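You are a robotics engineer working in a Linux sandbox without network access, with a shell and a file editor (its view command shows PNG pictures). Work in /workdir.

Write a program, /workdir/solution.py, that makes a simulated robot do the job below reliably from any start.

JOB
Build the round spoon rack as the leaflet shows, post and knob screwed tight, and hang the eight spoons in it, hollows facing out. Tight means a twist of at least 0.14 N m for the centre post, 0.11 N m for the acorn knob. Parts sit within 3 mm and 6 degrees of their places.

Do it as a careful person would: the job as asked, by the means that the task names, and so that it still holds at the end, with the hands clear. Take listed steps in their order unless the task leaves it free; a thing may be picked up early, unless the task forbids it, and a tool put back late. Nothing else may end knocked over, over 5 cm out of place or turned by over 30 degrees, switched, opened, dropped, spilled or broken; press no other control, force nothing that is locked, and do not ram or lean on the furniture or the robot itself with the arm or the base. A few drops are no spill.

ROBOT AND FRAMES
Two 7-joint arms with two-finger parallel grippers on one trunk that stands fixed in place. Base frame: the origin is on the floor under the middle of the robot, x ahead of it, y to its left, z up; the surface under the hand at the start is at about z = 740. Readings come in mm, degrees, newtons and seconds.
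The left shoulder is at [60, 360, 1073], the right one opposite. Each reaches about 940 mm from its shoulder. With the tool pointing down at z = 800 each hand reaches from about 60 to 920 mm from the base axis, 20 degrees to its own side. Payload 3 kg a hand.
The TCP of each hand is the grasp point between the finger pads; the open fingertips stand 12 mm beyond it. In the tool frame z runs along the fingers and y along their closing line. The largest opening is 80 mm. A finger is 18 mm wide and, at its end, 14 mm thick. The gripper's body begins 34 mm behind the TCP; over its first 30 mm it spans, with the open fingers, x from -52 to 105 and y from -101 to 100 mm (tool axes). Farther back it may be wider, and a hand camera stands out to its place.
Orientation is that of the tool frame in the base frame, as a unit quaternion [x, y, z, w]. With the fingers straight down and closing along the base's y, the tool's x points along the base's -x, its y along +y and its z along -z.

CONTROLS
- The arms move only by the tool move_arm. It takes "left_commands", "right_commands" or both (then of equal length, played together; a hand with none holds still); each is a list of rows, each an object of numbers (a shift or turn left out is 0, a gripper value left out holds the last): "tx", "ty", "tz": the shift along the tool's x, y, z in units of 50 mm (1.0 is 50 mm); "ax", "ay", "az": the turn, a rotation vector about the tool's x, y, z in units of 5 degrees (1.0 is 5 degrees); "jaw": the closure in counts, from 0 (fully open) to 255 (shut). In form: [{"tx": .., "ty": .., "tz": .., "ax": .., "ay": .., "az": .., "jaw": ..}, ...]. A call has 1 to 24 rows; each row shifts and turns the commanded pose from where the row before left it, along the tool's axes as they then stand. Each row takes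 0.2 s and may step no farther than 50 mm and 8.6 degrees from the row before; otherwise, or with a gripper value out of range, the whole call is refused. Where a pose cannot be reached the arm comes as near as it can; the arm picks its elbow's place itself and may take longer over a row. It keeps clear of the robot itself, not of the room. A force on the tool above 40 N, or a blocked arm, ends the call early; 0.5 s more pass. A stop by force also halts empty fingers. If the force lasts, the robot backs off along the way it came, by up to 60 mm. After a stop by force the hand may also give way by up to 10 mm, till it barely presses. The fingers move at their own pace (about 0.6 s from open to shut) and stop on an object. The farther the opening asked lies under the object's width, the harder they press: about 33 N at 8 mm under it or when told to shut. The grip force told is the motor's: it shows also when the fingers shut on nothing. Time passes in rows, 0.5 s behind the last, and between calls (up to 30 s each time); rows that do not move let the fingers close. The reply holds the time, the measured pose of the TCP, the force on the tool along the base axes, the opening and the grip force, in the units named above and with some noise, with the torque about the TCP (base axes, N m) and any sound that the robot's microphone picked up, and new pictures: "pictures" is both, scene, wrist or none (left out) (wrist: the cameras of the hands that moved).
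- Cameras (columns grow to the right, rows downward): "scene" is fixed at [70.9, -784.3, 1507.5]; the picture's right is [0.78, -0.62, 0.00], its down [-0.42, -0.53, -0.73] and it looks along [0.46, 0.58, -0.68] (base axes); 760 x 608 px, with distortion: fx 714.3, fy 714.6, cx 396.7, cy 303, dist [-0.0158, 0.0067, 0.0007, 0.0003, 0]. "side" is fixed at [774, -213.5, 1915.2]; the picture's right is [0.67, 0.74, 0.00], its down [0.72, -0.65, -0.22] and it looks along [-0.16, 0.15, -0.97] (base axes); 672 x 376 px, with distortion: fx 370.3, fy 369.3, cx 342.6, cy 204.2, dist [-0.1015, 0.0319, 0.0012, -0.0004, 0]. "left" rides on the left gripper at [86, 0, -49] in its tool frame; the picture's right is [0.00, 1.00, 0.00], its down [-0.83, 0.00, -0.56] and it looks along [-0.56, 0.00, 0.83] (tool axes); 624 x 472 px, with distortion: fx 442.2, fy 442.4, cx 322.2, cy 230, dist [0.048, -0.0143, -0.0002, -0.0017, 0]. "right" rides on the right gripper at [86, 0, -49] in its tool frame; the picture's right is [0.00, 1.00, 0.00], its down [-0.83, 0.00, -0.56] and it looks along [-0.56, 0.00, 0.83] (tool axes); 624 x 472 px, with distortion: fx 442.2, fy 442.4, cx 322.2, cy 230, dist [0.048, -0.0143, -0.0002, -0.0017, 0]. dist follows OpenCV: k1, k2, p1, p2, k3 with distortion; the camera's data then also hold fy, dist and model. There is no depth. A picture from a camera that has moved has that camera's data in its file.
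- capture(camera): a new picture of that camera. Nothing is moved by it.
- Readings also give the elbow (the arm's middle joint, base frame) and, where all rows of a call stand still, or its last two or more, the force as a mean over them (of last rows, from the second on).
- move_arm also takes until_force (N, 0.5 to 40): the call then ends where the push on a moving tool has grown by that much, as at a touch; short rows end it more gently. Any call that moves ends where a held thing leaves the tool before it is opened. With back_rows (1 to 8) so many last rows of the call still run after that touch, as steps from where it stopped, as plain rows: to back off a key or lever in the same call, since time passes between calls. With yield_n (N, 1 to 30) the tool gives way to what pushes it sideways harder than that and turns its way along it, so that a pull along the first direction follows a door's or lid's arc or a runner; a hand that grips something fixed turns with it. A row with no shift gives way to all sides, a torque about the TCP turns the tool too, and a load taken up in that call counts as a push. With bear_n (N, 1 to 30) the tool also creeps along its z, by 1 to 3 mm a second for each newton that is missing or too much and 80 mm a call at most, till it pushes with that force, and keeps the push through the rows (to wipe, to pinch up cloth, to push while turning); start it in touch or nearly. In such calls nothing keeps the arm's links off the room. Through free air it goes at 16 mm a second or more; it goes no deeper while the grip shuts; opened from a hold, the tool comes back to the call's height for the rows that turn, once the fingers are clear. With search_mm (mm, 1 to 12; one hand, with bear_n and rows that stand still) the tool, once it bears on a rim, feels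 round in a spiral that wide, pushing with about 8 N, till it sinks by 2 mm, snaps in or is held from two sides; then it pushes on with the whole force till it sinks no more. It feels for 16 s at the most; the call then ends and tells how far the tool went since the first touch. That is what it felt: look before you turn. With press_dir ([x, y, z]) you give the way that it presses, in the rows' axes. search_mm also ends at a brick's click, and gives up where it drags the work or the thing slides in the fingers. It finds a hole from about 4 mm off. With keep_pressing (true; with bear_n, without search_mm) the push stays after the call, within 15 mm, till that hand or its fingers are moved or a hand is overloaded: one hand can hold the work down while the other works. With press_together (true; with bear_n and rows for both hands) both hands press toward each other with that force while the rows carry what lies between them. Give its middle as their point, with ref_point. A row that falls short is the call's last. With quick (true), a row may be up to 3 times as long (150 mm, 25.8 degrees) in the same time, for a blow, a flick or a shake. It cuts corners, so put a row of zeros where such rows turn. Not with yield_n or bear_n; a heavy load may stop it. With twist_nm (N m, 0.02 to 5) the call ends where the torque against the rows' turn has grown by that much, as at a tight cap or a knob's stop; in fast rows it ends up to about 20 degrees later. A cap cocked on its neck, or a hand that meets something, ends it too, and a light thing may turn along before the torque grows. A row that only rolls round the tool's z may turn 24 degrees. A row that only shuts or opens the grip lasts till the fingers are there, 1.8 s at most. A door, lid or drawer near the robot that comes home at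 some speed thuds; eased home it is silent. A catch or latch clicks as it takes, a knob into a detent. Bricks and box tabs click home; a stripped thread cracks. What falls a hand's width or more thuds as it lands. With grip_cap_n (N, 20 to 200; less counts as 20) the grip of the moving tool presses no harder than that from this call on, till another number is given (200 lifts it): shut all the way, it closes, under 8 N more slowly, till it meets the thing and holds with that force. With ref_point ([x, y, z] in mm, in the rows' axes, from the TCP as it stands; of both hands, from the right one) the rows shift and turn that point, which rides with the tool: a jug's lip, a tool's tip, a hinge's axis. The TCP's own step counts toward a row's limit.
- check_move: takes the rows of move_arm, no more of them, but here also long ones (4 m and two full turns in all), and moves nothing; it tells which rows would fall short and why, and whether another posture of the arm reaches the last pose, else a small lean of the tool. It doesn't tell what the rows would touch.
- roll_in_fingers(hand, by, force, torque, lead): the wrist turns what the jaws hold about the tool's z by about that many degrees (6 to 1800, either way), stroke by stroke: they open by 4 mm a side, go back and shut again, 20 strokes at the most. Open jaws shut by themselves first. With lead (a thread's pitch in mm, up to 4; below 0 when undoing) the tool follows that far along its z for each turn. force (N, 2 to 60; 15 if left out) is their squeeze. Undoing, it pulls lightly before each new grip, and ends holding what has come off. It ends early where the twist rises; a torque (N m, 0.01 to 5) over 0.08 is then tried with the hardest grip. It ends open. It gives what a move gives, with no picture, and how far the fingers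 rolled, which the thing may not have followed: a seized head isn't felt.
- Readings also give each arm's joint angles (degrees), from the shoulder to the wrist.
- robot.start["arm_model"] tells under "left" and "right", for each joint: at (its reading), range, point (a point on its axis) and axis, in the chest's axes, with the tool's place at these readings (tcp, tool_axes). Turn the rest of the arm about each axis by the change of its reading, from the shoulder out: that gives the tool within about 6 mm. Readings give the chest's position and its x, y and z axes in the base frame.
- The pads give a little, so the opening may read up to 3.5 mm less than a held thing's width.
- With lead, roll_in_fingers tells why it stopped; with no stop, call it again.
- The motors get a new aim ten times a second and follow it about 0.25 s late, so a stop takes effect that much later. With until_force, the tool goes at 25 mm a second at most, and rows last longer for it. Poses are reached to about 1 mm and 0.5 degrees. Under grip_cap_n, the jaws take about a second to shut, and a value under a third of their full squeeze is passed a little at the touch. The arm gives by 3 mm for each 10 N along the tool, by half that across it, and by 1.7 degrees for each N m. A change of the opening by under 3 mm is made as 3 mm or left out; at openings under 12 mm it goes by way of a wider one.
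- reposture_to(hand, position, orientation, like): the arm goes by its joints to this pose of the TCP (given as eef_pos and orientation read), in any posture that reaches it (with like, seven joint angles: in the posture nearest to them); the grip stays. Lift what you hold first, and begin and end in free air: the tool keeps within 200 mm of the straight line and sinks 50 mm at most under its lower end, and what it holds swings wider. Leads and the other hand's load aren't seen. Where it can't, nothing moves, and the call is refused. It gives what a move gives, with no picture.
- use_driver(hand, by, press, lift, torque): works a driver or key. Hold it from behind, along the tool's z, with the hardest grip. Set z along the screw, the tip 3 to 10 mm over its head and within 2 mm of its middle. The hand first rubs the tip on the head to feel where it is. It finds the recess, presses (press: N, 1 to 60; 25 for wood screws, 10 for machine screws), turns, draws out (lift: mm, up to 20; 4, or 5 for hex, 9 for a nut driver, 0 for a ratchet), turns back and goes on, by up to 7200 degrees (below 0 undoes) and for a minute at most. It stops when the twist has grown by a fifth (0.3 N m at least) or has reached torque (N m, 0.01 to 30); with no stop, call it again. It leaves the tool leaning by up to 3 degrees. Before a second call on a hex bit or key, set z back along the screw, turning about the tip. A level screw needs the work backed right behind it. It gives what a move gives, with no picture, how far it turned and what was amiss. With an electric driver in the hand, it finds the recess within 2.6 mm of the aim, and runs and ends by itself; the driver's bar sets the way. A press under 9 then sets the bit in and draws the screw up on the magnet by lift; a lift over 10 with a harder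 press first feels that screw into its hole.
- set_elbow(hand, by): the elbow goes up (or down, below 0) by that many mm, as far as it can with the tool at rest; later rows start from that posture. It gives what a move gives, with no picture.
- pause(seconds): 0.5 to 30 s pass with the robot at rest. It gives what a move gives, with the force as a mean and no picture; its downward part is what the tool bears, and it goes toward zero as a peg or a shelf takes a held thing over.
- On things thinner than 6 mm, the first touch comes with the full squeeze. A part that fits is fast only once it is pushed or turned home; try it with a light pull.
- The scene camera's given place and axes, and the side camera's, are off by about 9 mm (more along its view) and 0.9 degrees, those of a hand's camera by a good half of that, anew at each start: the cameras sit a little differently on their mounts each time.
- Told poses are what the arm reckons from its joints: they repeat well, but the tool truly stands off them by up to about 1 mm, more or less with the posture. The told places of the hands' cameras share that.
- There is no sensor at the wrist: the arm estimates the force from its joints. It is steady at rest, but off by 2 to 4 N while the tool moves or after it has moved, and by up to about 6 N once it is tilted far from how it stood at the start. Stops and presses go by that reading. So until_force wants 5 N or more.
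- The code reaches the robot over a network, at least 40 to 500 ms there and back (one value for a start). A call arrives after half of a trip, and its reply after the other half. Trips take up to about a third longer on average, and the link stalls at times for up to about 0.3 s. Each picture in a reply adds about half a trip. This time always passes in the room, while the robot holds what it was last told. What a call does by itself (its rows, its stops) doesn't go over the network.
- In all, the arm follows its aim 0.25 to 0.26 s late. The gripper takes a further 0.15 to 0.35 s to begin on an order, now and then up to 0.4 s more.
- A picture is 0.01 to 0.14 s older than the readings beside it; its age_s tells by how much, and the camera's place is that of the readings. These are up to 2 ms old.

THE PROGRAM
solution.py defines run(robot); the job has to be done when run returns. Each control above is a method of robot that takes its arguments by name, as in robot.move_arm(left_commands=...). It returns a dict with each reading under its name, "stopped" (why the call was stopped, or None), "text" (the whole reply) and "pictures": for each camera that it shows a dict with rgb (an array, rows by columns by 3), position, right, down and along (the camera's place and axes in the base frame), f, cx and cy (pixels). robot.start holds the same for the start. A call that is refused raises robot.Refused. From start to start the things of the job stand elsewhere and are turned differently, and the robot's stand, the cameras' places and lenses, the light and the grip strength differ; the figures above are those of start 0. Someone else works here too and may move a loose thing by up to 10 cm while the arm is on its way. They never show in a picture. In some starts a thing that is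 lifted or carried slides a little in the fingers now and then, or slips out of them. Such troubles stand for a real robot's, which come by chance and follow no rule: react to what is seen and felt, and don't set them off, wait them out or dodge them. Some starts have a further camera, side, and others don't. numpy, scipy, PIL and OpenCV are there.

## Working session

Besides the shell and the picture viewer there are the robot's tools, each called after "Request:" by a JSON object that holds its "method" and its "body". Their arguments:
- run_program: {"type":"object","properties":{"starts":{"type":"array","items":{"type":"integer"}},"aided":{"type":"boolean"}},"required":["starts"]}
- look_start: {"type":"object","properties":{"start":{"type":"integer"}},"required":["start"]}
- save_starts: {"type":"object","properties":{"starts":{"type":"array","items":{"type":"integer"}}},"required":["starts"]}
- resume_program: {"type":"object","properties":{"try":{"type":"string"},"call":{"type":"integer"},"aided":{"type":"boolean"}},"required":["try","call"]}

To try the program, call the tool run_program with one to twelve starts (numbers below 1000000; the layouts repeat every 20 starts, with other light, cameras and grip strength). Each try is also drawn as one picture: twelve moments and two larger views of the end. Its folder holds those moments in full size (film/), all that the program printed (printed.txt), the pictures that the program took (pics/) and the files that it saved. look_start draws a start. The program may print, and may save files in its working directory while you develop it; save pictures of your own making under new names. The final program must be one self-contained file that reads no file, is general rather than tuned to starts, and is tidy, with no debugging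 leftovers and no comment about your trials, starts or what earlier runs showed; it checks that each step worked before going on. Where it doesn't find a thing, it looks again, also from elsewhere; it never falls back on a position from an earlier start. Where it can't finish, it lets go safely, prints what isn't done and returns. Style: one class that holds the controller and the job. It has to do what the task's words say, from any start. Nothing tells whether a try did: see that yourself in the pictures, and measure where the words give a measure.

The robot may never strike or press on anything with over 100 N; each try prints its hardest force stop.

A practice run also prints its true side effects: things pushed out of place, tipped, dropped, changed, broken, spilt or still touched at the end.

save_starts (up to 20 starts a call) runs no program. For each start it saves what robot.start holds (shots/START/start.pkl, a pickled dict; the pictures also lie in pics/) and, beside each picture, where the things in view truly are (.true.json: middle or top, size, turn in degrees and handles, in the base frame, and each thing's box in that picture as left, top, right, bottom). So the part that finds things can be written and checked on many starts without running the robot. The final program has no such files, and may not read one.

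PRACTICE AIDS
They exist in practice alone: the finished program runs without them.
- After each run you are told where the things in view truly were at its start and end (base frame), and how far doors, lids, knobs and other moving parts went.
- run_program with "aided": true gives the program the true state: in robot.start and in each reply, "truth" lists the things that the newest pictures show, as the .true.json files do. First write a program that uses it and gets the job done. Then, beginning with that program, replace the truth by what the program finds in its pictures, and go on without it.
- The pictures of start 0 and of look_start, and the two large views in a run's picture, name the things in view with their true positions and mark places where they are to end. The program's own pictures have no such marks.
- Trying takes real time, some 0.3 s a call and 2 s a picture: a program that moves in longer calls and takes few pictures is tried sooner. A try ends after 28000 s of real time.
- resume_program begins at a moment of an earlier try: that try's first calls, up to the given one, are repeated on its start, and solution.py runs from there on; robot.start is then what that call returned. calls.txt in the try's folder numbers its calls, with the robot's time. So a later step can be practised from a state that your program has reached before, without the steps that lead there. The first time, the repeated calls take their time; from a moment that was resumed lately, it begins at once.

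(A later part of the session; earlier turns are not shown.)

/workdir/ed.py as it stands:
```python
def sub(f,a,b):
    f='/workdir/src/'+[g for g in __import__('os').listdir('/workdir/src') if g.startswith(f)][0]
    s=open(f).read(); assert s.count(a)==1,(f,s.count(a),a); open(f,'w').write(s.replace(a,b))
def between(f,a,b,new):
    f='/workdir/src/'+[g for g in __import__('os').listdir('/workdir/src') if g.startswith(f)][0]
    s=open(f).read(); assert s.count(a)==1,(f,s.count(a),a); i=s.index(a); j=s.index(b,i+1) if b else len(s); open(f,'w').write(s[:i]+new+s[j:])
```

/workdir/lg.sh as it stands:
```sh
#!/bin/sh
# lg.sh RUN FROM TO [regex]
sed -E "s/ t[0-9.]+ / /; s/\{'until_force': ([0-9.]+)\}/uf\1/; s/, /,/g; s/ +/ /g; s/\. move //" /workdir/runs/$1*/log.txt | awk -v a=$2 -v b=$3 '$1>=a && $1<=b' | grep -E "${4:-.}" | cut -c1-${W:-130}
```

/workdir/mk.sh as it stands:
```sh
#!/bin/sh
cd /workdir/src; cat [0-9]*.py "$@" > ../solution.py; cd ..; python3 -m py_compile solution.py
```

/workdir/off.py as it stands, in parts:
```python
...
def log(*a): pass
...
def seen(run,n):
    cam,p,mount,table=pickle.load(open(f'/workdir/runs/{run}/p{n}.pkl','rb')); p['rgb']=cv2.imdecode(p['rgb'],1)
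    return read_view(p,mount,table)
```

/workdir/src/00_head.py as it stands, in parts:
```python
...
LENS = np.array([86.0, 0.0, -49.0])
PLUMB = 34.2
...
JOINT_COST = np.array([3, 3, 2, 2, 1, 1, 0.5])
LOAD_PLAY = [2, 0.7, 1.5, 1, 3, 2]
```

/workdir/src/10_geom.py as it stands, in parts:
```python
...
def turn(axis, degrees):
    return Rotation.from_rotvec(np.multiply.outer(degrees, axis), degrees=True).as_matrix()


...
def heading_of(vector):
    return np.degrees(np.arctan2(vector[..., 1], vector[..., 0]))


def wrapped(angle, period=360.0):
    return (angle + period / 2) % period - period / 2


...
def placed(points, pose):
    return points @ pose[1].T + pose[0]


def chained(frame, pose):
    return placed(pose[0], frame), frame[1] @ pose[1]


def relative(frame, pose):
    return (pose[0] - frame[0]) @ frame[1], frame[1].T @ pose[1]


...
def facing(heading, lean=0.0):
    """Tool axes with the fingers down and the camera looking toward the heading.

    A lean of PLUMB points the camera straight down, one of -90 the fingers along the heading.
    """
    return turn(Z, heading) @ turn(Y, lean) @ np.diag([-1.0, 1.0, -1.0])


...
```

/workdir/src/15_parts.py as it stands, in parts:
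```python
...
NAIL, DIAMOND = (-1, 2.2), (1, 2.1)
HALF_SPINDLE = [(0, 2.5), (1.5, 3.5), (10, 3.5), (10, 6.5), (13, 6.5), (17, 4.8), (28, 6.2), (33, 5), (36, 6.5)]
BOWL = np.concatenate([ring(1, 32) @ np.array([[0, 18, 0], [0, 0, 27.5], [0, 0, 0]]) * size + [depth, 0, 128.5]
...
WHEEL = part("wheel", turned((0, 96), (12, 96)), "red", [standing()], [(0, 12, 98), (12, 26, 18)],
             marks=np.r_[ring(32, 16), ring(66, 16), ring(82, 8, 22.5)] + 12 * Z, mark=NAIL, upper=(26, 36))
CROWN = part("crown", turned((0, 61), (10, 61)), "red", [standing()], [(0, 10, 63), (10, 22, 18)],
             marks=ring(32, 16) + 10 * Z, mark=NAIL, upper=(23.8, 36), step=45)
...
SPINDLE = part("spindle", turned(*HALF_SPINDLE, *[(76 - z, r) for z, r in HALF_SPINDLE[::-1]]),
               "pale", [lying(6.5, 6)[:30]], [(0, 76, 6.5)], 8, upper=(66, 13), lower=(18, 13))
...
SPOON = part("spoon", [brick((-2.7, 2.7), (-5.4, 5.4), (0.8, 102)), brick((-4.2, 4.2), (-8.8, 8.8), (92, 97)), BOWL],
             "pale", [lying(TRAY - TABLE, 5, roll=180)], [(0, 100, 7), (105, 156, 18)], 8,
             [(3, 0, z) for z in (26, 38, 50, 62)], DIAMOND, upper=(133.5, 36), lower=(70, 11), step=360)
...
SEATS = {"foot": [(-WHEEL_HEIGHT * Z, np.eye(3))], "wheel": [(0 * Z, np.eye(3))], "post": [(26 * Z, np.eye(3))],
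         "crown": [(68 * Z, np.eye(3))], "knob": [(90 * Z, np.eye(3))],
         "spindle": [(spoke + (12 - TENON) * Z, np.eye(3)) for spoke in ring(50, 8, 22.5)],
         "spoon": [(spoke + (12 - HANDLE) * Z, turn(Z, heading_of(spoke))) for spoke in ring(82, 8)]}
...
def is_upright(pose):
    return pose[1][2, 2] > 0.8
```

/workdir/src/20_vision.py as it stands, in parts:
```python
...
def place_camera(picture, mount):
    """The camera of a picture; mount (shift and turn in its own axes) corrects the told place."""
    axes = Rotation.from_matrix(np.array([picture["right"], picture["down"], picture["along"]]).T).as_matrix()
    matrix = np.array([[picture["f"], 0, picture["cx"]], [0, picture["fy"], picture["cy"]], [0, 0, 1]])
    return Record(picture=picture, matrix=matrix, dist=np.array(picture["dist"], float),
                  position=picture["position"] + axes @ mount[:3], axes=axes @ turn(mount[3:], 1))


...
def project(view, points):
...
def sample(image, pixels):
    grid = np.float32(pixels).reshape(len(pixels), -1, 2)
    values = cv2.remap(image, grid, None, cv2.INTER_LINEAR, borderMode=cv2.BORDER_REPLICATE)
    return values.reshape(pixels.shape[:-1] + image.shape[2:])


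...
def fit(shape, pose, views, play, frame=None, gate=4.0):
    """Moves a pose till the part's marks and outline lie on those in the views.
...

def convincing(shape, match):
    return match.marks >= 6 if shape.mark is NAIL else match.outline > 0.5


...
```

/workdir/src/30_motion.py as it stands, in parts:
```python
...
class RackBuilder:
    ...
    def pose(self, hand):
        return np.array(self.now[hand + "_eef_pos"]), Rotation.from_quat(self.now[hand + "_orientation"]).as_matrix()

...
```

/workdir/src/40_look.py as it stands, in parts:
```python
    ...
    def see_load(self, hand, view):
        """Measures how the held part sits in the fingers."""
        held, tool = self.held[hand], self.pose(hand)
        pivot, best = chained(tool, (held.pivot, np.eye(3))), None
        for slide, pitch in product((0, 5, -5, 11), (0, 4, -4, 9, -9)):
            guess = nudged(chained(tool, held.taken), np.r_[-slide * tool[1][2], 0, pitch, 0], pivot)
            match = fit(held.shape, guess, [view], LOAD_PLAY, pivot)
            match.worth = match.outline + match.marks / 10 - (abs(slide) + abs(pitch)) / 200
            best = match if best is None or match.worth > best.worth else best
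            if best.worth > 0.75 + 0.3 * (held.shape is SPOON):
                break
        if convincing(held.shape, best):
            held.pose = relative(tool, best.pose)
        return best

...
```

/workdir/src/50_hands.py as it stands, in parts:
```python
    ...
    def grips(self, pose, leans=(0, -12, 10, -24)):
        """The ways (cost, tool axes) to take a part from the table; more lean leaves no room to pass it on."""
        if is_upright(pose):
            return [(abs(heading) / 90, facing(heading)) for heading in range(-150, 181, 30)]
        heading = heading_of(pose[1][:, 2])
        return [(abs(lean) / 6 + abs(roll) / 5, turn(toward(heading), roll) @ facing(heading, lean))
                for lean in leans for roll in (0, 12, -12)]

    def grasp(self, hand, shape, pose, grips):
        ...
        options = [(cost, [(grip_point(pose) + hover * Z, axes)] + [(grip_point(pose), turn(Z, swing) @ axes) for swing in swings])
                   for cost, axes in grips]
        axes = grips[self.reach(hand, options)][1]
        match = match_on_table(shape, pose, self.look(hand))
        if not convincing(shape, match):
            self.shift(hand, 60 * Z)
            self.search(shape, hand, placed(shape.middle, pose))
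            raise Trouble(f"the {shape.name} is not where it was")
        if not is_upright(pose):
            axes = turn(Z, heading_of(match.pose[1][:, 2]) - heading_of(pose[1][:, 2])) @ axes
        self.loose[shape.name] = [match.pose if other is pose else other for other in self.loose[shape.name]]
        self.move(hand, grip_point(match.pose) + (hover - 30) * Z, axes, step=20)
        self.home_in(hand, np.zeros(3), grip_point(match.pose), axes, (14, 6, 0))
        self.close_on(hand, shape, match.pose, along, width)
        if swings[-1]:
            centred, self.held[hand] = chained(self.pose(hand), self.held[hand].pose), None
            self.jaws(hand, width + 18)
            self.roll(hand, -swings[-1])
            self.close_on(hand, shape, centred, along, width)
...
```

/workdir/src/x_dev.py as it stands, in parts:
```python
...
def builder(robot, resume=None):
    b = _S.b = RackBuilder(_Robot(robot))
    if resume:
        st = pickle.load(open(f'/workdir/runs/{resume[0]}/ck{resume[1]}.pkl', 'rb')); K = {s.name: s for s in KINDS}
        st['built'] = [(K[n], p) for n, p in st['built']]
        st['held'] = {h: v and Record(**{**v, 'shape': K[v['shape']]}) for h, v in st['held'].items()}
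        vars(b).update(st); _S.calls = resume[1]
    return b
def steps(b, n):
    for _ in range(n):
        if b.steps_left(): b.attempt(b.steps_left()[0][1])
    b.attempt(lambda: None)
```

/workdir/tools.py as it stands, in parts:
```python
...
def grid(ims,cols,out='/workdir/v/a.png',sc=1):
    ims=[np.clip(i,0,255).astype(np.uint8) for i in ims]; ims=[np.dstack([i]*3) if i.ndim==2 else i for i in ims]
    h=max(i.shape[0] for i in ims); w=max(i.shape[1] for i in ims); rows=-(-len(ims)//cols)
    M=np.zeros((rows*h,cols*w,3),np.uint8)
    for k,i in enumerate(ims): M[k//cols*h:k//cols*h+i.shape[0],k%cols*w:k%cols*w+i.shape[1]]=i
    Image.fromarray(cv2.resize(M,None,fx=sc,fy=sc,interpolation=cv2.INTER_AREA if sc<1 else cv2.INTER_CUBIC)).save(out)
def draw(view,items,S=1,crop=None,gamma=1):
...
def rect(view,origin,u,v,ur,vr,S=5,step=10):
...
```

```bash
cd /workdir && sed -E "s/q\[[^]]*\]//; s/\{'until_force': ([0-9.]+)\}/uf\1/; s/, /,/g; s/ +/ /g; s/STOP.*/STOP/" runs/031_start0/log.txt | awk '$1>=466 && $1<=506' | grep -E '^ ?[0-9]+ \.' | cut -c1-100
```

```text
 466 . move r [674.7,-138.0,984.6] F[-1.2,3.8,0.2] Tz-0.03 w22.9 t684.4 
 467 . move r [674.9,-138.0,984.8] F[-1.2,3.6,0.4] Tz-0.03 w22.9 t685.2 
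 468 . repo r [623.4,-209.7,956.9] F[-1.0,2.5,-0.9] Tz0.01 w22.9 t686.9 
 469 . repo r [541.8,-217.8,877.2] F[-1.0,2.1,1.0] Tz0.05 w22.9 t688.5 
 471 . move r [541.8,-217.0,846.4] F[-2.1,2.4,3.6] Tz0.13 w22.9 t689.8 
 472 . move r [542.0,-217.2,826.1] F[0.0,1.2,1.4] Tz0.06 w22.9 t691.7 uf14 
 473 . move r [542.1,-217.0,817.9] F[-2.3,3.7,2.5] Tz0.07 w22.9 t692.9 uf14 
 474 . move r [542.3,-216.9,812.2] F[-1.6,4.0,1.8] Tz0.17 w22.9 t694.1 uf14 
 475 . move r [542.3,-216.9,812.3] F[-2.3,4.0,0.8] Tz0.15 w11.7 t695.4 
 476 . move r [542.2,-216.3,842.1] F[-1.9,1.6,-2.0] Tz0.06 w11.7 t696.6 
 477 . move r [541.8,-216.8,916.4] F[-3.1,2.7,-0.1] Tz0.08 w11.7 t697.9 
 478 . repo r [656.1,-215.8,1025.7] F[-2.0,2.7,-1.4] Tz0.09 w11.7 t700.2 
 479 . repo r [712.0,-143.8,1018.2] F[-3.3,0.9,-0.2] Tz0.04 w11.7 t702.1 
 480 . move r [711.9,-144.4,960.9] F[-0.9,2.7,1.6] Tz0.17 w11.7 t703.8 
 482 . move r [708.6,-144.7,951.7] F[-1.5,3.6,1.0] Tz-0.09 w11.7 t705.7 uf14 
 483 . move r [708.8,-144.5,947.8] F[-0.8,2.1,2.3] Tz0.07 w11.7 t706.8 uf14 
 484 . move r [708.9,-144.3,943.5] F[-1.9,1.0,1.7] Tz0.09 w11.7 t707.8 uf14 
 485 . move r [709.5,-144.5,933.5] F[-1.8,2.0,1.9] Tz0.05 w11.7 t709.4 uf8 STOP
 486 . move r [709.8,-144.4,933.4] F[-2.5,0.8,2.6] Tz0.06 w11.7 t710.7 uf8 STOP
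 487 . move r [709.2,-144.9,933.5] F[-1.1,2.1,1.7] Tz0.05 w11.7 t711.6 
 488 . move r [710.0,-144.9,933.2] F[-1.7,1.5,4.1] Tz0.13 w11.7 t713.0 uf20 STOP
 489 . move r [710.1,-145.0,933.2] F[0.1,1.0,2.5] Tz0.09 w11.7 t714.5 uf20 STOP
 490 . move r [708.8,-145.2,933.5] F[1.6,0.9,4.0] Tz0.13 w11.7 t715.4 
 491 . move r [707.7,-144.4,932.2] F[-0.5,2.0,1.2] Tz0.07 w22.7 t716.4 
 492 . move r [707.7,-144.4,982.5] F[-1.4,1.7,0.5] Tz0.12 w22.7 t717.8 
 493 . repo r [717.9,-136.5,1025.6] F[-2.1,0.6,-0.5] Tz-0.15 w22.7 t722.4 
 495 . move r [717.8,-136.5,1025.8] F[-1.5,0.1,-0.1] Tz-0.15 w25.8 t725.7 
 496 . repo r [725.2,-126.2,1038.2] F[-2.9,1.9,0.5] Tz-0.07 w25.8 t727.4 
 497 . repo r [744.4,-86.1,995.2] F[-1.0,0.2,0.1] Tz-0.04 w25.8 t730.7 
 499 . move r [744.6,-85.8,957.0] F[-0.8,0.9,0.1] Tz0.0 w25.8 t733.8 uf14 
 500 . move r [744.7,-85.9,946.9] F[-0.1,1.7,0.4] Tz-0.04 w25.8 t735.2 uf14 
 501 . move r [743.6,-85.6,938.7] F[-1.7,0.4,2.0] Tz0.05 w25.8 t736.4 uf14 
 502 . move r [744.7,-86.2,935.1] F[-2.3,2.1,2.7] Tz-0.05 w25.8 t737.5 uf14 
 503 . move r [744.8,-86.1,935.1] F[-1.9,1.9,3.0] Tz-0.05 w11.7 t738.9 
 504 . move r [745.2,-85.5,934.9] F[-4.7,0.7,16.0] Tz0.03 w11.8 t740.0 uf16 
 505 . move r [744.2,-85.9,934.9] F[-2.3,1.3,1.9] Tz0.02 w11.7 t740.8 
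 506 . move r [744.2,-85.9,934.8] F[-2.8,1.9,1.5] Tz0.01 w22.7 t741.8 
```

```bash
cd /workdir && ./lg.sh 031 574 584 | cut -c1-160; ./lg.sh 031 672 681 'close_on|w3|grasp'; cat > t.py <<'EOF'
exec(open('tools.py').read()); exec(open('off.py').read())
ims=[]
for n,cr,rk in ((588,([694.4,-97.9,982.5],1.1),([695.6,-97.8,865],-51.5)),(685,([695.1,-97.5,982.6],-8.3),([695.5,-97.9,865],-53.9))):
    v=seen('031_start0',n)
    ims.append(draw(v,[(CROWN,(np.array(cr[0]),turn(Z,cr[1]))),(WHEEL,(np.array(rk[0]),turn(Z,rk[1])))],S=1))
grid(ims,2)
EOF
python3 t.py
```

```text
 574 r [717.3,-134.8,1025.8] F[-0.7,1.6,-1.2] Tz-0.03 w53.8 q[7,36,4,75,30,82,63] 
 575 . repo r [701.4,-360.3,885.6] F[-0.2,3.2,0.9] Tz0.11 w53.8 q[2,32,-7,101,24,55,14] 
 576 . repo r [562.7,-563.9,805.1] F[0.6,2.8,0.2] Tz0.11 w53.8 q[-2,28,-18,128,18,27,-35] 
 578 r [564.0,-564.6,775.1] F[-1.7,1.1,-0.5] Tz-0.06 w53.8 q[-4,32,-16,126,20,24,-36] 
 578 > home_in right [0.0,0.0,0.0] [564.1,-564.6,763.8] <x180.0 z[0.0,0.0,-57.3]> (14,6,0)
 579 r [563.9,-564.6,777.8] F[-2.4,0.4,0.4] Tz-0.04 w53.8 q[-4,31,-16,126,20,25,-36] uf14 
 580 r [564.3,-564.9,770.0] F[-1.7,1.2,0.5] Tz-0.14 w53.8 q[-5,33,-15,126,21,24,-37] uf14 
 581 r [564.2,-564.5,763.9] F[-0.2,2.3,2.7] Tz0.21 w53.8 q[-5,33,-15,126,21,23,-37] uf14 
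 581 < home_in = [563.8,-564.5,763.8]
 581 > close_on right crown ([564.1,-564.6,740.0],<x15.5 z[0.0,0.0,57.3]>) 23.80 36
 582 r [564.1,-564.5,763.8] F[0.1,2.3,2.3] Tz0.16 w33.0 q[-5,33,-15,126,21,23,-37] 
 583 r [563.8,-565.2,793.3] F[-1.3,1.5,-1.2] Tz-0.03 w33.0 q[-3,29,-17,127,19,26,-35] 
 584 r [564.2,-564.6,828.8] F[-1.2,-0.2,-0.4] Tz0.13 w33.0 q[-2,24,-19,128,16,30,-33] 
 584 > come_over ((2.00,([695.8,-98.5,933.0],<x-51.5 z[0.0,0.0,57.3]>),-60),(1.50,([695.8,-98.5,933.0],<x-51.5 z[0.0,0.0,57.3]>),-
 678 > close_on right crown ([691.4,-503.1,740.0],<x6.5 z[0.0,0.0,57.3]>) 23.80 36
 679 r [691.3,-503.3,763.9] F[-1.2,3.3,2.2] Tz0.04 w35.0 q[-3,44,-10,103,12,34,-20] 
 680 r [691.4,-503.6,794.3] F[-2.4,2.9,-0.9] Tz-0.07 w35.0 q[-3,40,-10,104,12,36,-20] 
 681 r [691.8,-504.1,828.3] F[-1.5,0.9,-0.7] Tz-0.05 w35.0 q[-2,37,-11,105,10,40,-19] 
```

View /workdir/v/a.png

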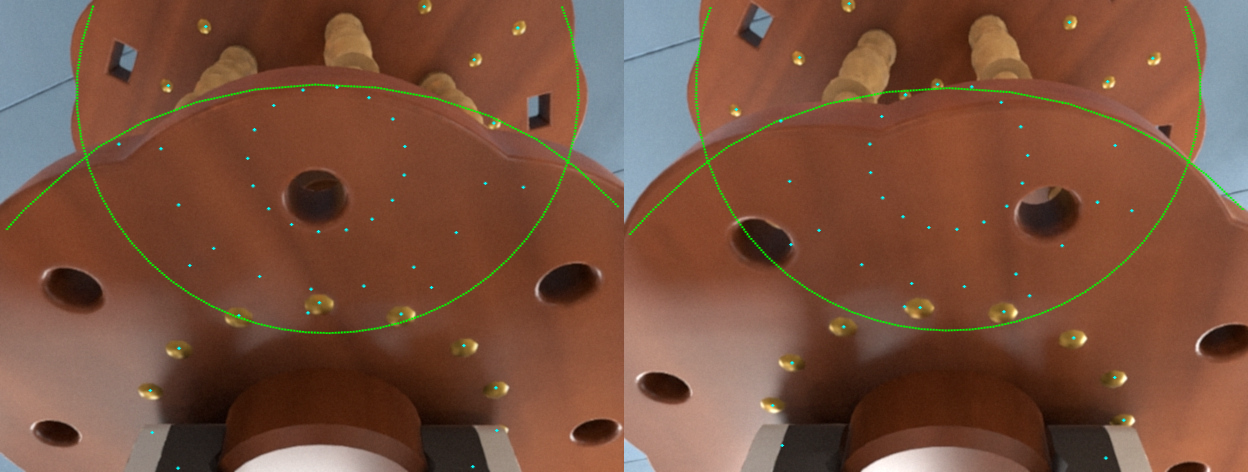

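```bash
cd /workdir && for r in "376 387" "429 442" "455 466"; do W=118 ./lg.sh 031 $r ' r \[|see_load =|> insert' | sed -E 's/ Tz[-0-9.]+//; s/STOP.*/STOP/; s/q\[[^]]*\]//'; echo; done
```

```text
 376 r [686.5,-51.3,951.3] F[-1.6,2.7,1.5] w11.8  uf14 
 377 r [686.6,-51.3,947.7] F[-1.8,3.8,2.3] w11.8  uf14 
 378 r [686.4,-51.5,943.4] F[-1.7,3.2,2.7] w11.8  uf14 
 379 r [686.8,-51.1,935.6] F[-1.9,3.9,-4.6] w11.8  uf8 STOP
 380 r [687.0,-51.2,934.6] F[-0.4,2.7,0.7] w11.8  uf8 STOP
 381 r [686.5,-51.7,934.1] F[-0.8,2.4,0.6] w11.8  uf8 STOP
 382 r [686.5,-51.4,934.1] F[-1.8,1.7,0.5] w11.8  
 383 r [687.7,-51.1,932.3] F[-0.2,1.7,0.8] w11.8  uf20 STOP
 384 r [687.3,-50.5,931.9] F[-2.2,0.6,0.1] w11.8  uf20 STOP
 385 r [686.1,-51.4,931.9] F[-1.8,3.1,-0.9] w11.8  
 386 r [686.1,-51.5,932.0] F[-2.6,2.0,-1.1] w22.9  
 387 r [685.5,-51.4,981.6] F[-1.1,0.5,-1.5] w22.9  

 429 r [651.9,-111.1,951.8] F[-2.8,3.2,0.9] w11.5  uf14 
 430 r [651.7,-110.9,947.5] F[-1.4,3.5,1.3] w11.5  uf14 
 431 r [652.4,-110.7,943.5] F[-1.7,4.3,0.9] w11.5  uf14 
 432 r [652.6,-110.9,939.6] F[-1.1,2.8,-0.6] w11.7  uf8 STOP
 433 r [652.4,-110.8,938.5] F[-0.9,2.0,-1.8] w11.7  uf8 STOP
 434 r [652.8,-110.6,936.9] F[-0.3,3.0,-0.7] w11.7  uf8 STOP
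 435 r [652.2,-110.7,935.2] F[0.4,1.6,-1.7] w11.7  uf8 STOP
 436 r [652.7,-110.4,934.7] F[-1.9,1.3,2.4] w11.7  uf8 STOP
 437 r [651.7,-110.8,934.7] F[0.7,1.3,1.6] w11.7  
 438 r [652.1,-110.7,933.6] F[-0.8,2.5,3.7] w11.7  uf20 STOP
 439 r [652.2,-111.2,933.6] F[-0.9,3.2,1.6] w11.7  uf20 STOP
 440 r [651.4,-111.5,933.4] F[0.4,2.7,3.4] w11.7  
 441 r [650.7,-111.0,932.4] F[-2.5,1.7,0.2] w22.7  
 442 r [650.5,-111.1,982.6] F[-0.9,2.0,0.3] w22.7  

 455 r [673.5,-140.2,960.9] F[-0.5,0.5,1.5] w11.8  
 456 < see_load = {pose=([673.6,-141.5,897.0],<x63.7 z[-1.3,-1.4,57.3]>) marks=0 outline=0.79 worth=0.79}
 456 > insert ([674.0,-141.4,867.0],<x-49.6 z[0.0,0.0,57.3]>) 62.70 10.00 20 [0.0,0.0,0.0]
 457 r [675.1,-138.8,951.9] F[-1.1,1.4,0.1] w11.8  uf14 
 458 r [674.8,-138.7,947.3] F[-1.9,2.7,0.2] w11.8  uf14 
 459 r [675.1,-138.6,943.6] F[-1.7,0.5,0.6] w11.8  uf14 
 460 r [675.6,-139.2,934.9] F[-2.0,3.4,-5.7] w11.8  uf8 STOP
 461 r [676.2,-137.7,933.0] F[-2.8,1.4,4.4] w11.8  uf8 
 462 r [674.9,-137.8,933.7] F[-3.0,4.2,-4.4] w11.8  
 463 r [676.3,-137.6,932.7] F[-6.2,3.2,16.7] w11.8  uf20 
 464 r [675.2,-137.7,933.6] F[-0.5,4.1,-4.5] w11.8  
 465 r [675.1,-138.3,934.9] F[-2.6,2.7,-1.5] w22.9  
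 466 r [674.7,-138.0,984.6] F[-1.2,3.8,0.2] w22.9  
```

```bash
cd /workdir && ./lg.sh 031 305 492 'see_load right' | tr '\n' ' '; cat > t.py <<'EOF'
exec(open('tools.py').read()); exec(open('off.py').read())
def tool_of(v):
    told=place_camera(v.picture,np.zeros(6)); t=told.axes@np.array([Y,-X,Z])@turn(Y,PLUMB); return told.position-t@LENS,t
ims=[]
for n in (320,348,375,402,428,456,481):
    try: v=seen('031_start0',n)
    except Exception as e: print(n,e); continue
    tool=tool_of(v); pose=chained(tool,(66*Z,np.diag([1.,-1,-1]))); piv=tool
    for play in (LOAD_PLAY,[1,.5,.3,1,3,0],[.3,.3,.3,1,3,0]):
        m=fit(SPINDLE,pose,[v],play,piv); r=relative(tool,m.pose)
        print(n,play,'tip',r[0],'grip',placed(66*Z,r),round(m.outline,2))
    ims.append(draw(v,[(SPINDLE,pose)],S=3,crop=15))
grid(ims[:6],6)
EOF
python3 t.py
```

```text
 320 > see_load right view320  349 > see_load right view349  375 > see_load right view375  401 > see_load right view401  428 > see_load right view428  456 > see_load right view456  481 > see_load right view481 320 [2, 0.7, 1.5, 1, 3, 2] tip [ 0.42  0.33 63.46] grip [ 2.12  0.29 -2.52] 0.87
320 [1, 0.5, 0.3, 1, 3, 0] tip [-0.73  0.32 65.12] grip [-0.11  0.27 -0.88] 0.83
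320 [0.3, 0.3, 0.3, 1, 3, 0] tip [-0.71  0.33 65.07] grip [-0.05  0.23 -0.93] 0.85
348 [Errno 2] No such file or directory: '/workdir/runs/031_start0/p348.pkl'
375 [2, 0.7, 1.5, 1, 3, 2] tip [ 0.98  0.96 63.11] grip [ 3.36  0.3  -2.84] 0.86
375 [1, 0.5, 0.3, 1, 3, 0] tip [-0.3   0.94 65.05] grip [ 0.18  0.31 -0.95] 0.78
375 [0.3, 0.3, 0.3, 1, 3, 0] tip [-0.28  0.96 65.05] grip [ 0.01  0.24 -0.94] 0.8
402 [Errno 2] No such file or directory: '/workdir/runs/031_start0/p402.pkl'
428 [2, 0.7, 1.5, 1, 3, 2] tip [ 0.16  0.34 63.7 ] grip [ 2.35  0.32 -2.27] 0.74
428 [1, 0.5, 0.3, 1, 3, 0] tip [-0.78  0.35 65.12] grip [ 0.22  0.27 -0.87] 0.71
428 [0.3, 0.3, 0.3, 1, 3, 0] tip [-0.74  0.37 65.14] grip [ 0.02  0.22 -0.85] 0.71
456 [2, 0.7, 1.5, 1, 3, 2] tip [ 0.69 -0.19 63.18] grip [ 2.7   0.28 -2.79] 0.78
456 [1, 0.5, 0.3, 1, 3, 0] tip [-0.43 -0.2  64.96] grip [-0.18  0.23 -1.03] 0.75
456 [0.3, 0.3, 0.3, 1, 3, 0] tip [-0.4  -0.2  64.92] grip [-0.07  0.23 -1.08] 0.76
481 [2, 0.7, 1.5, 1, 3, 2] tip [ 0.69  0.21 63.7 ] grip [ 2.07  0.34 -2.29] 0.86
481 [1, 0.5, 0.3, 1, 3, 0] tip [-0.36  0.19 65.2 ] grip [ 0.08  0.32 -0.8 ] 0.81
481 [0.3, 0.3, 0.3, 1, 3, 0] tip [-0.33  0.21 65.18] grip [-0.03  0.24 -0.82] 0.81
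```

View /workdir/v/a.png

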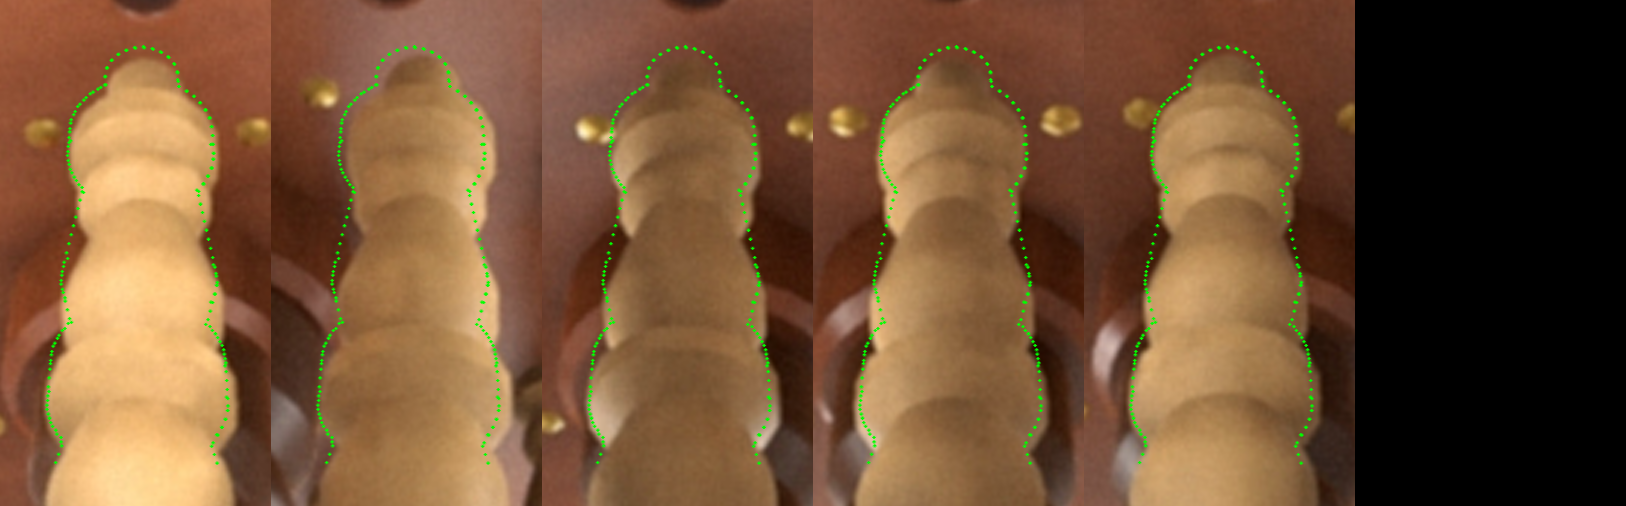

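```bash
cd /workdir && cat > t.py <<'EOF'
exec(open('tools.py').read()); exec(open('off.py').read())
def tool_of(v):
    told=place_camera(v.picture,np.zeros(6)); t=told.axes@np.array([Y,-X,Z])@turn(Y,PLUMB); return told.position-t@LENS,t
ims=[];P=[]
for n in (320,349,375,401,428,456,481):
    v=seen('031_start0',n)
    tool=tool_of(v); pose=chained(tool,(66*Z,np.diag([1.,-1,-1])))
    m=fit(SPINDLE,pose,[v],[.3,.3,.3,1,3,0],tool)
    zs=np.arange(0,42,1.); rs=np.arange(2,8,.05)
    hue=np.log(v.colour)@np.float32([1,-2,1])
    out=[]
    for z in zs:
        # side point of the circle: strongest hue step along y
        row=[]
        for s in (-1,1):
            h=sample(hue,project(v,placed(z*Z+s*rs[:,None]*Y,m.pose))[None])[0]
            g=np.gradient(ndimage.gaussian_filter1d(h,3)); row.append(rs[g.argmax()])
        out.append(np.mean(row))
    P.append(out)
    if n in (320,481,428): ims.append(rect(v,m.pose[0],m.pose[1][:,1],m.pose[1][:,2],(-10,10),(-12,46),S=12,step=5))
print(np.c_[zs,np.median(P,0)].T)
grid(ims,3)
EOF
python3 t.py
```

```text
[[ 0.    1.    2.    3.    4.    5.    6.    7.    8.    9.   10.   11.   12.   13.   14.   15.   16.   17.   18.   19.   20.   21.   22.   23.   24.   25.   26.   27.   28.   29.   30.   31.
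  32.   33.   34.   35.   36.   37.   38.   39.   40.   41.  ]
 [ 3.5   3.67  3.7   4.25  5.15  5.9   6.05  6.52  6.7   6.7   6.85  6.97  6.87  6.75  6.77  6.47  6.2   6.17  6.2   6.22  6.2   6.1   5.5   5.75  5.97  5.97  6.    6.32  6.5   6.47  6.47  6.57
   6.67  6.4   6.7   7.    7.27  7.37  7.37  6.97  7.15  6.52]]
```

View /workdir/v/a.png

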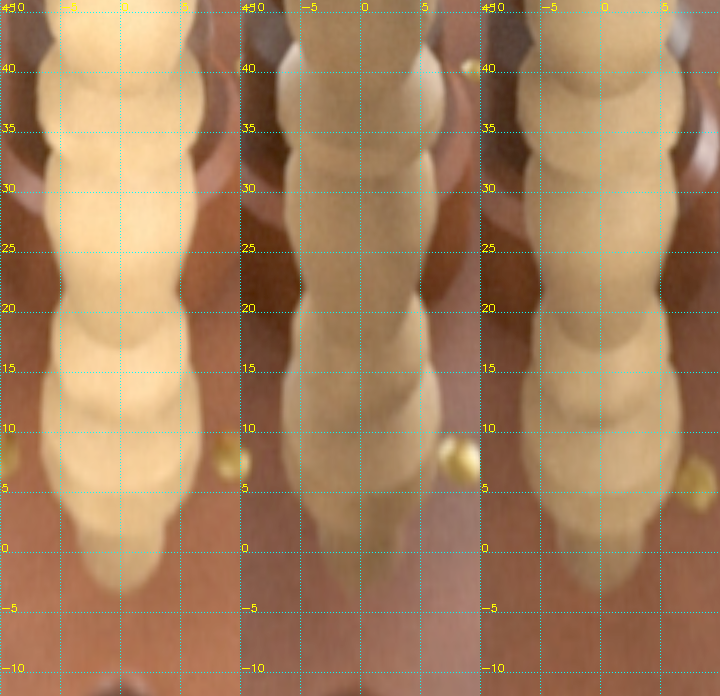

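```bash
cd /workdir && python3 - <<'EOF'
exec(open('ed.py').read())
sub('15','''HALF_SPINDLE = [(0, 2.5), (1.5, 3.5), (10, 3.5), (10, 6.5), (13, 6.5), (17, 4.8), (28, 6.2), (33, 5), (36, 6.5)]''',
'''HALF_SPINDLE = [(0, 2.5), (1.5, 3.5), (10, 3.5), (10, 6.6), (13, 6.6), (15.5, 4.8), (18, 5.9), (21.5, 4.4), (29, 6.4),
                (34, 4.8), (36.8, 6.9)]''')
EOF
cat > t.py <<'EOF'
exec(open('tools.py').read()); exec(open('off.py').read())
def tool_of(v):
    told=place_camera(v.picture,np.zeros(6)); t=told.axes@np.array([Y,-X,Z])@turn(Y,PLUMB); return told.position-t@LENS,t
ims=[]
for n in (320,349,375,401,428,456,481):
    v=seen('031_start0',n)
    tool=tool_of(v); pose=chained(tool,(66*Z,np.diag([1.,-1,-1]))); piv=tool
    s=''
    for play in (LOAD_PLAY,[.3,.3,1.5,1,3,0]):
        m=fit(SPINDLE,pose,[v],play,piv); r=relative(tool,m.pose)
        s+=f' | tip {r[0]} grip {placed(66*Z,r)} {m.outline:.2f}'
    print(n,s)
EOF
python3 t.py
```

```text
320  | tip [-0.58  0.32 65.01] grip [-0.65  0.23 -0.99] 0.95 | tip [-0.5   0.33 64.82] grip [-0.14  0.23 -1.18] 0.94
349  | tip [-0.5   0.24 65.31] grip [-0.71  0.26 -0.69] 0.95 | tip [-0.34  0.25 65.01] grip [-0.18  0.24 -0.99] 0.96
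375  | tip [ 0.17  0.97 64.47] grip [ 0.44  0.17 -1.53] 0.94 | tip [ 0.07  0.98 64.64] grip [ 0.13  0.16 -1.35] 0.95
401  | tip [-0.25  0.26 64.98] grip [-0.08  0.32 -1.02] 0.94 | tip [-0.24  0.28 64.96] grip [-0.03  0.29 -1.04] 0.93
428  | tip [-0.48  0.31 64.9 ] grip [-0.16  0.28 -1.1 ] 0.84 | tip [-0.45  0.33 64.84] grip [-0.04  0.26 -1.16] 0.83
456  | tip [-0.07 -0.22 64.52] grip [-0.16  0.27 -1.48] 0.89 | tip [-0.05 -0.2  64.48] grip [-0.05  0.24 -1.51] 0.89
481  | tip [-0.26  0.19 65.19] grip [-0.63  0.26 -0.81] 0.93 | tip [-0.14  0.2  64.94] grip [-0.17  0.26 -1.06] 0.93
```

```bash
cd /workdir && python3 - <<'EOF'
exec(open('ed.py').read())
sub('50','''            return [(abs(heading) / 90, facing(heading)) for heading in range(-150, 181, 30)]
''','''            headings = wrapped(heading_of(pose[1][:, 0]) + np.arange(22.5, 360, 45))
            return [(abs(heading) / 90, facing(heading)) for heading in headings]
''')
sub('50','''        if not is_upright(pose):
            axes = turn(Z, heading_of(match.pose[1][:, 2]) - heading_of(pose[1][:, 2])) @ axes
''','''        axes = turn(Z, wrapped(heading_of((match.pose[1] @ pose[1].T)[:, 0]), 45)) @ axes
''')
sub('20','''def convincing(shape, match):
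    return match.marks >= 6 if''','''def convincing(shape, match, nails=6):
    return match.marks >= nails if''')
sub('40','''        if convincing(held.shape, best):''','''        if convincing(held.shape, best, nails=4):''')
sub('40','''            if best.worth > 0.75 + 0.3 * (held.shape is SPOON):''','''            if best.worth > {"spindle": 0.8, "spoon": 1.05}.get(held.shape.name, 0.45):''')
sub('00','LOAD_PLAY = [2, 0.7, 1.5, 1, 3, 2]','LOAD_PLAY = [1, 0.7, 1.5, 1, 3, 2]')
EOF
tail -3 runs/031_start0/calls.txt; head -2 runs/031_start0/calls.txt
cat > src/x3.py <<'EOF'
def run(robot):
    b=builder(robot,('031_start0',694))
    steps(b,5)
EOF
./mk.sh x_dev.py x3.py
```

```text
692 1023.8 s move_arm
693 1025.1 s move_arm
694 1026.5 s move_arm
1 1.8 s reposture_to
2 4.1 s reposture_to
```

Request:
{"method": "resume_program", "body": {"try": "031_start0", "call": 694}}

```text
start 0: the program ran to its end; ended at 1166 s after 80 calls; force stops 0; side effects: none; picture: runs/032_start0/film.png
truly, at the start (base frame, mm): spoon rack foot middle [692.0, -95.0, 819.0], turned 74.0 degrees; large spoon wheel middle [703.0, -312.0, 753.0], turned -96.0 degrees; small crown wheel middle [563.0, -565.0, 751.0], turned 16.0 degrees; boxwood spindle middle [498.0, -210.0, 784.0], turned -99.0 degrees; boxwood spindle middle [491.0, -252.0, 784.0], turned -99.0 degrees; boxwood spindle middle [484.0, -293.0, 784.0], turned -99.0 degrees; boxwood spindle middle [478.0, -335.0, 784.0], turned -99.0 degrees; boxwood spindle middle [541.0, -218.0, 784.0], turned -99.0 degrees; boxwood spindle middle [535.0, -259.0, 784.0], turned -99.0 degrees; boxwood spindle middle [528.0, -300.0, 784.0], turned -99.0 degrees; boxwood spindle middle [521.0, -342.0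, 784.0], turned -99.0 degrees; boxwood spoon middle [529.0, 280.0, 756.0], turned -81.0 degrees; boxwood spoon middle [538.0, 223.0, 756.0], turned -81.0 degrees; boxwood spoon middle [547.0, 165.0, 756.0], turned -81.0 degrees; boxwood spoon middle [555.0, 108.0, 756.0], turned -81.0 degrees; boxwood spoon middle [853.0, 296.0, 756.0], turned -127.0 degrees
truly, at the end (base frame, mm): spoon rack foot middle [696.0, -99.0, 819.0], turned 110.0 degrees; large spoon wheel middle [696.0, -99.0, 878.0], turned -53.0 degrees; small crown wheel middle [696.0, -99.0, 944.0], turned -8.0 degrees; boxwood spindle middle [683.0, -50.0, 905.0], turned -154.0 degrees; boxwood spindle middle [721.0, -56.0, 905.0], turned 92.0 degrees; boxwood spindle middle [744.0, -86.0, 905.0], turned 93.0 degrees; boxwood spindle middle [739.0, -124.0, 905.0], turned 49.0 degrees; boxwood spindle middle [709.0, -147.0, 905.0], turned 9.0 degrees; boxwood spindle middle [671.0, -142.0, 905.0], turned -39.0 degrees; boxwood spindle middle [647.0, -111.0, 905.0], turned -89.0 degrees; boxwood spindle middle [653.0, -74.0, 905.0], turned -134.0 degrees; boxwood spoon middle [529.0, 280.0, 756.0], turned -81.0 degrees; boxwood spoon middle [538.0, 223.0, 756.0], turned -81.0 degrees; boxwood spoon middle [547.0, 165.0, 756.0], turned -81.0 degrees; boxwood spoon middle [555.0, 108.0, 756.0], turned -81.0 degrees; boxwood spoon middle [853.0, 296.0, 756.0], turned -127.0 degrees
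the rack is not where it was
the rack is not where it was
the rack is not where it was
the rack is not where it was
```

```bash
cd /workdir; ./lg.sh 032 694 730 | sed -E 's/ Tz[-0-9.]+//; s/STOP.*/STOP/' | cut -c1-110| head -60; ls runs/032_start0/p*.pkl | tr '\n' ' '
```

```text
 694 wall 702 cpu 1 {}
 694 > attempt <lambda>
 694 > start_thread knob
 694 > upend knob
 694 > fetch knob
 694 > grasp right knob ([620.0,-444.0,740.0],<x168.0 z[-0.0,0.0,57.3]>) ((1.88,<x10.5 z[0.0,0.0,-57.3]>),(1.3
 695 r [694.2,-97.6,1005.4] F[0.1,4.9,1.9] w46.1 q[24,27,-2,90,1,62,37] 
 696 . repo r [709.6,-197.7,1009.8] F[-1.2,1.8,0.0] w46.1 q[18,24,-4,95,2,61,28] 
 697 . repo r [619.9,-443.9,834.5] F[-0.2,2.3,0.6] w46.1 q[-4,25,-4,124,3,32,-22] 
 699 r [616.8,-442.8,805.6] F[-1.8,3.1,1.4] w46.1 q[-4,28,-4,124,4,28,-22] 
 699 > home_in right [0.0,0.0,0.0] [616.5,-442.9,756.0] <x-169.5 z[0.0,0.0,-57.3]> (14,6,0)
 700 r [617.0,-442.8,770.1] F[0.3,1.5,1.7] w46.1 q[-4,33,-4,122,4,24,-22] uf14 
 701 r [615.8,-443.3,762.5] F[-2.0,1.8,2.1] w46.1 q[-5,34,-3,122,4,24,-22] uf14 
 702 r [616.9,-442.9,756.1] F[-1.8,0.7,3.0] w46.1 q[-5,35,-3,122,4,23,-22] uf14 
 702 < home_in = [616.3,-442.6,756.0]
 702 > close_on right knob ([616.5,-442.9,740.0],<x168.0 z[-0.0,0.0,57.3]>) 16 28
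 703 r [616.8,-442.9,756.1] F[-1.7,0.8,2.7] w26.1 q[-5,35,-3,122,4,23,-22] 
 704 r [616.8,-442.9,756.1] F[-1.9,0.7,3.0] w46.1 q[-5,35,-3,122,4,23,-22] 
 705 r [617.0,-442.5,756.4] F[-1.6,2.4,0.9] w46.1 q[-24,36,14,121,-20,25,-95] 
 705 > close_on right knob ([616.5,-443.0,740.0],<x168.0 z[-0.0,0.0,57.3]>) 16 28
 706 r [617.2,-442.8,755.9] F[-1.5,3.9,-0.9] w26.1 q[-24,36,14,121,-20,25,-95] 
 707 r [616.9,-442.4,786.1] F[-1.2,1.0,-0.9] w25.9 q[-26,32,16,123,-19,28,-96] 
 708 r [616.5,-442.7,820.4] F[-0.3,1.3,0.7] w25.9 q[-27,28,18,124,-16,31,-97] 
 708 > wind_back (([695.5,-97.9,970.9],<x-0.5 z[0.1,-0.1,-57.3]>),([695.5,-97.9,970.9],<x14.5 z[0.1,-0.1,-57.3
 709 . repo r [709.8,-190.3,993.8] F[-2.7,2.5,-1.7] w25.9 q[-2,27,20,95,-11,60,-138] 
 710 . repo r [695.4,-97.8,1015.6] F[-2.7,2.3,1.4] w25.9 q[6,28,20,89,-11,64,-151] 
 710 < wind_back = 0
 710 > check_rack
 712 r [695.5,-98.0,1065.7] F[-2.4,1.6,-0.8] w25.9 q[6,27,21,84,-10,71,-151] 
 712 > find_rack
 713 . repo r [717.5,-135.5,1026.6] F[-2.9,1.3,0.3] w25.3 q[5,36,8,75,28,82,64] 
 715 . repo r [635.8,-148.9,1148.6] F[-3.2,0.6,-0.3] w25.3 q[15,17,8,84,-5,90,-17] 
 716 < find_rack = view716
 716 ! check_rack Trouble the rack is not where it was
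 716 ! start_thread Trouble the rack is not where it was
 716 > back_off
 716 < attempt = False
 716 wall 752 cpu 3 {'move_arm': 21,'reposture_to': 23,'capture': 3}
 716 > attempt <lambda>
 716 > start_thread knob
 716 > upend knob
 716 > fetch knob
 716 > stand right
 716 > put_down right [536.0,-100.0,740.0] ((1.50,740.00,<x-67.0 z[-0.0,-0.0,57.3]>),(1.00,740.00,<x-22.0 z[-0
 717 . repo r [476.4,-24.0,825.9] F[-2.1,3.5,2.5] w25.3 q[31,22,7,130,-5,28,42] 
 718 r [476.3,-24.4,778.1] F[-1.6,1.3,2.2] w25.3 q[32,29,6,129,-7,22,43] 
 718 > lower right [476.0,-24.0,755.9] 6
 719 r [475.5,-23.8,756.0] F[-0.9,1.5,0.8] w25.3 q[33,32,5,128,-7,20,43] uf6 STOP
 720 r [476.6,-24.4,756.0] F[-2.2,1.6,0.9] w25.3 q[33,32,5,128,-7,20,43] 
 720 < lower = 0.10
 720 > let_go right 50.00 spare=20
 721 r [476.6,-24.4,756.0] F[-1.1,1.4,1.0] w46.2 q[33,32,5,128,-7,20,44] 
 722 r [476.6,-24.4,806.1] F[-2.9,2.7,-1.3] w46.2 q[32,25,6,130,-6,25,43] 
 722 > fetch knob
 722 > grasp right knob ([476.0,-24.0,740.0],<x68.0 z[0.0,-0.0,57.3]>) ((1.01,<x-89.5 z[0.0,0.0,-57.3]>),(1.51
 723 r [476.6,-24.2,806.0] F[-3.0,3.0,-1.3] w46.2 q[32,25,6,130,-6,25,43] 
 724 . repo r [476.0,-24.3,834.8] F[-1.6,4.0,0.1] w46.2 q[32,21,7,130,-6,29,42] 
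 726 r [476.4,-23.7,804.8] F[-3.1,2.7,2.0] w46.2 q[32,25,6,130,-6,25,43] 
 726 > home_in right [0.0,0.0,0.0] [476.6,-23.9,756.0] <x-179.5 z[0.0,0.0,-57.3]> (14,6,0)
 727 r [476.5,-24.1,770.2] F[-1.0,2.6,0.8] w46.2 q[33,30,5,128,-8,21,44] uf14 
runs/032_start0/p698.pkl runs/032_start0/p711.pkl runs/032_start0/p714.pkl runs/032_start0/p716.pkl runs/032_start0/p725.pkl runs/032_start0/p738.pkl runs/032_start0/p753.pkl runs/032_start0/p756.pkl runs/032_start0/p758.pkl runs/032_start0/p761.pkl runs/032_start0/p764.pkl runs/032_start0/p766.pkl runs/032_start0/p769.pkl runs/032_start0/p772.pkl runs/032_start0/p774.pkl 
```

```bash
cd /workdir && cat > t.py <<'EOF'
exec(open('tools.py').read()); exec(open('off.py').read())
ims=[]
rk=(np.array([695.5,-97.9,865]),turn(Z,-53.9))
for n in (711,714,716):
    v=seen('032_start0',n)
    ims.append(draw(v,[(CROWN,chained(rk,SEATS['crown'][0])),(WHEEL,rk)],S=1))
    print(n,fit(WHEEL,rk,[v],[3,3,.3,0,0,2]),fit(CROWN,chained(rk,SEATS['crown'][0]),[v],[3,3,.3,0,0,2]))
grid(ims,3,sc=.85)
EOF
python3 t.py | tr -d '\n' | sed -E 's/ +/ /g; s/array//g; s/(71[0-9] )/\n\1/g'
```

```text
711 namespace(pose=(([696.58, -98.28, 865.75]), ([[ 0.61, 0.8 , 0. ], [-0.8 , 0.61, 0. ], [ 0. , 0. , 1. ]])), marks=np.int64(3), outline=np.float64(0.0)) namespace(pose=(([696.14, -98.02, 934.85]), ([[ 0.6, 0.8, 0. ], [-0.8, 0.6, 0. ], [ 0. , 0. , 1. ]])), marks=np.int64(16), outline=np.float64(0.0))
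714 namespace(pose=(([695.5, -97.9, 865. ]), ([[ 0.59, 0.81, 0. ], [-0.81, 0.59, 0. ], [ 0. , 0. , 1. ]])), marks=np.int64(0), outline=np.float64(0.0)) namespace(pose=(([695.69, -98.26, 934.28]), ([[ 0.6, 0.8, 0. ], [-0.8, 0.6, 0. ], [ 0. , 0. , 1. ]])), marks=np.int64(16), outline=np.float64(0.0))
716 namespace(pose=(([695.8 , -98.27, 865.31]), ([[ 0.6, 0.8, 0. ], [-0.8, 0.6, 0. ], [ 0. , 0. , 1. ]])), marks=np.int64(12), outline=np.float64(0.0)) namespace(pose=(([696.15, -97.85, 933.25]), ([[ 0.6, 0.8, 0. ], [-0.8, 0.6, 0. ], [ 0. , 0. , 1. ]])), marks=np.int64(16), outline=np.float64(0.0))
```

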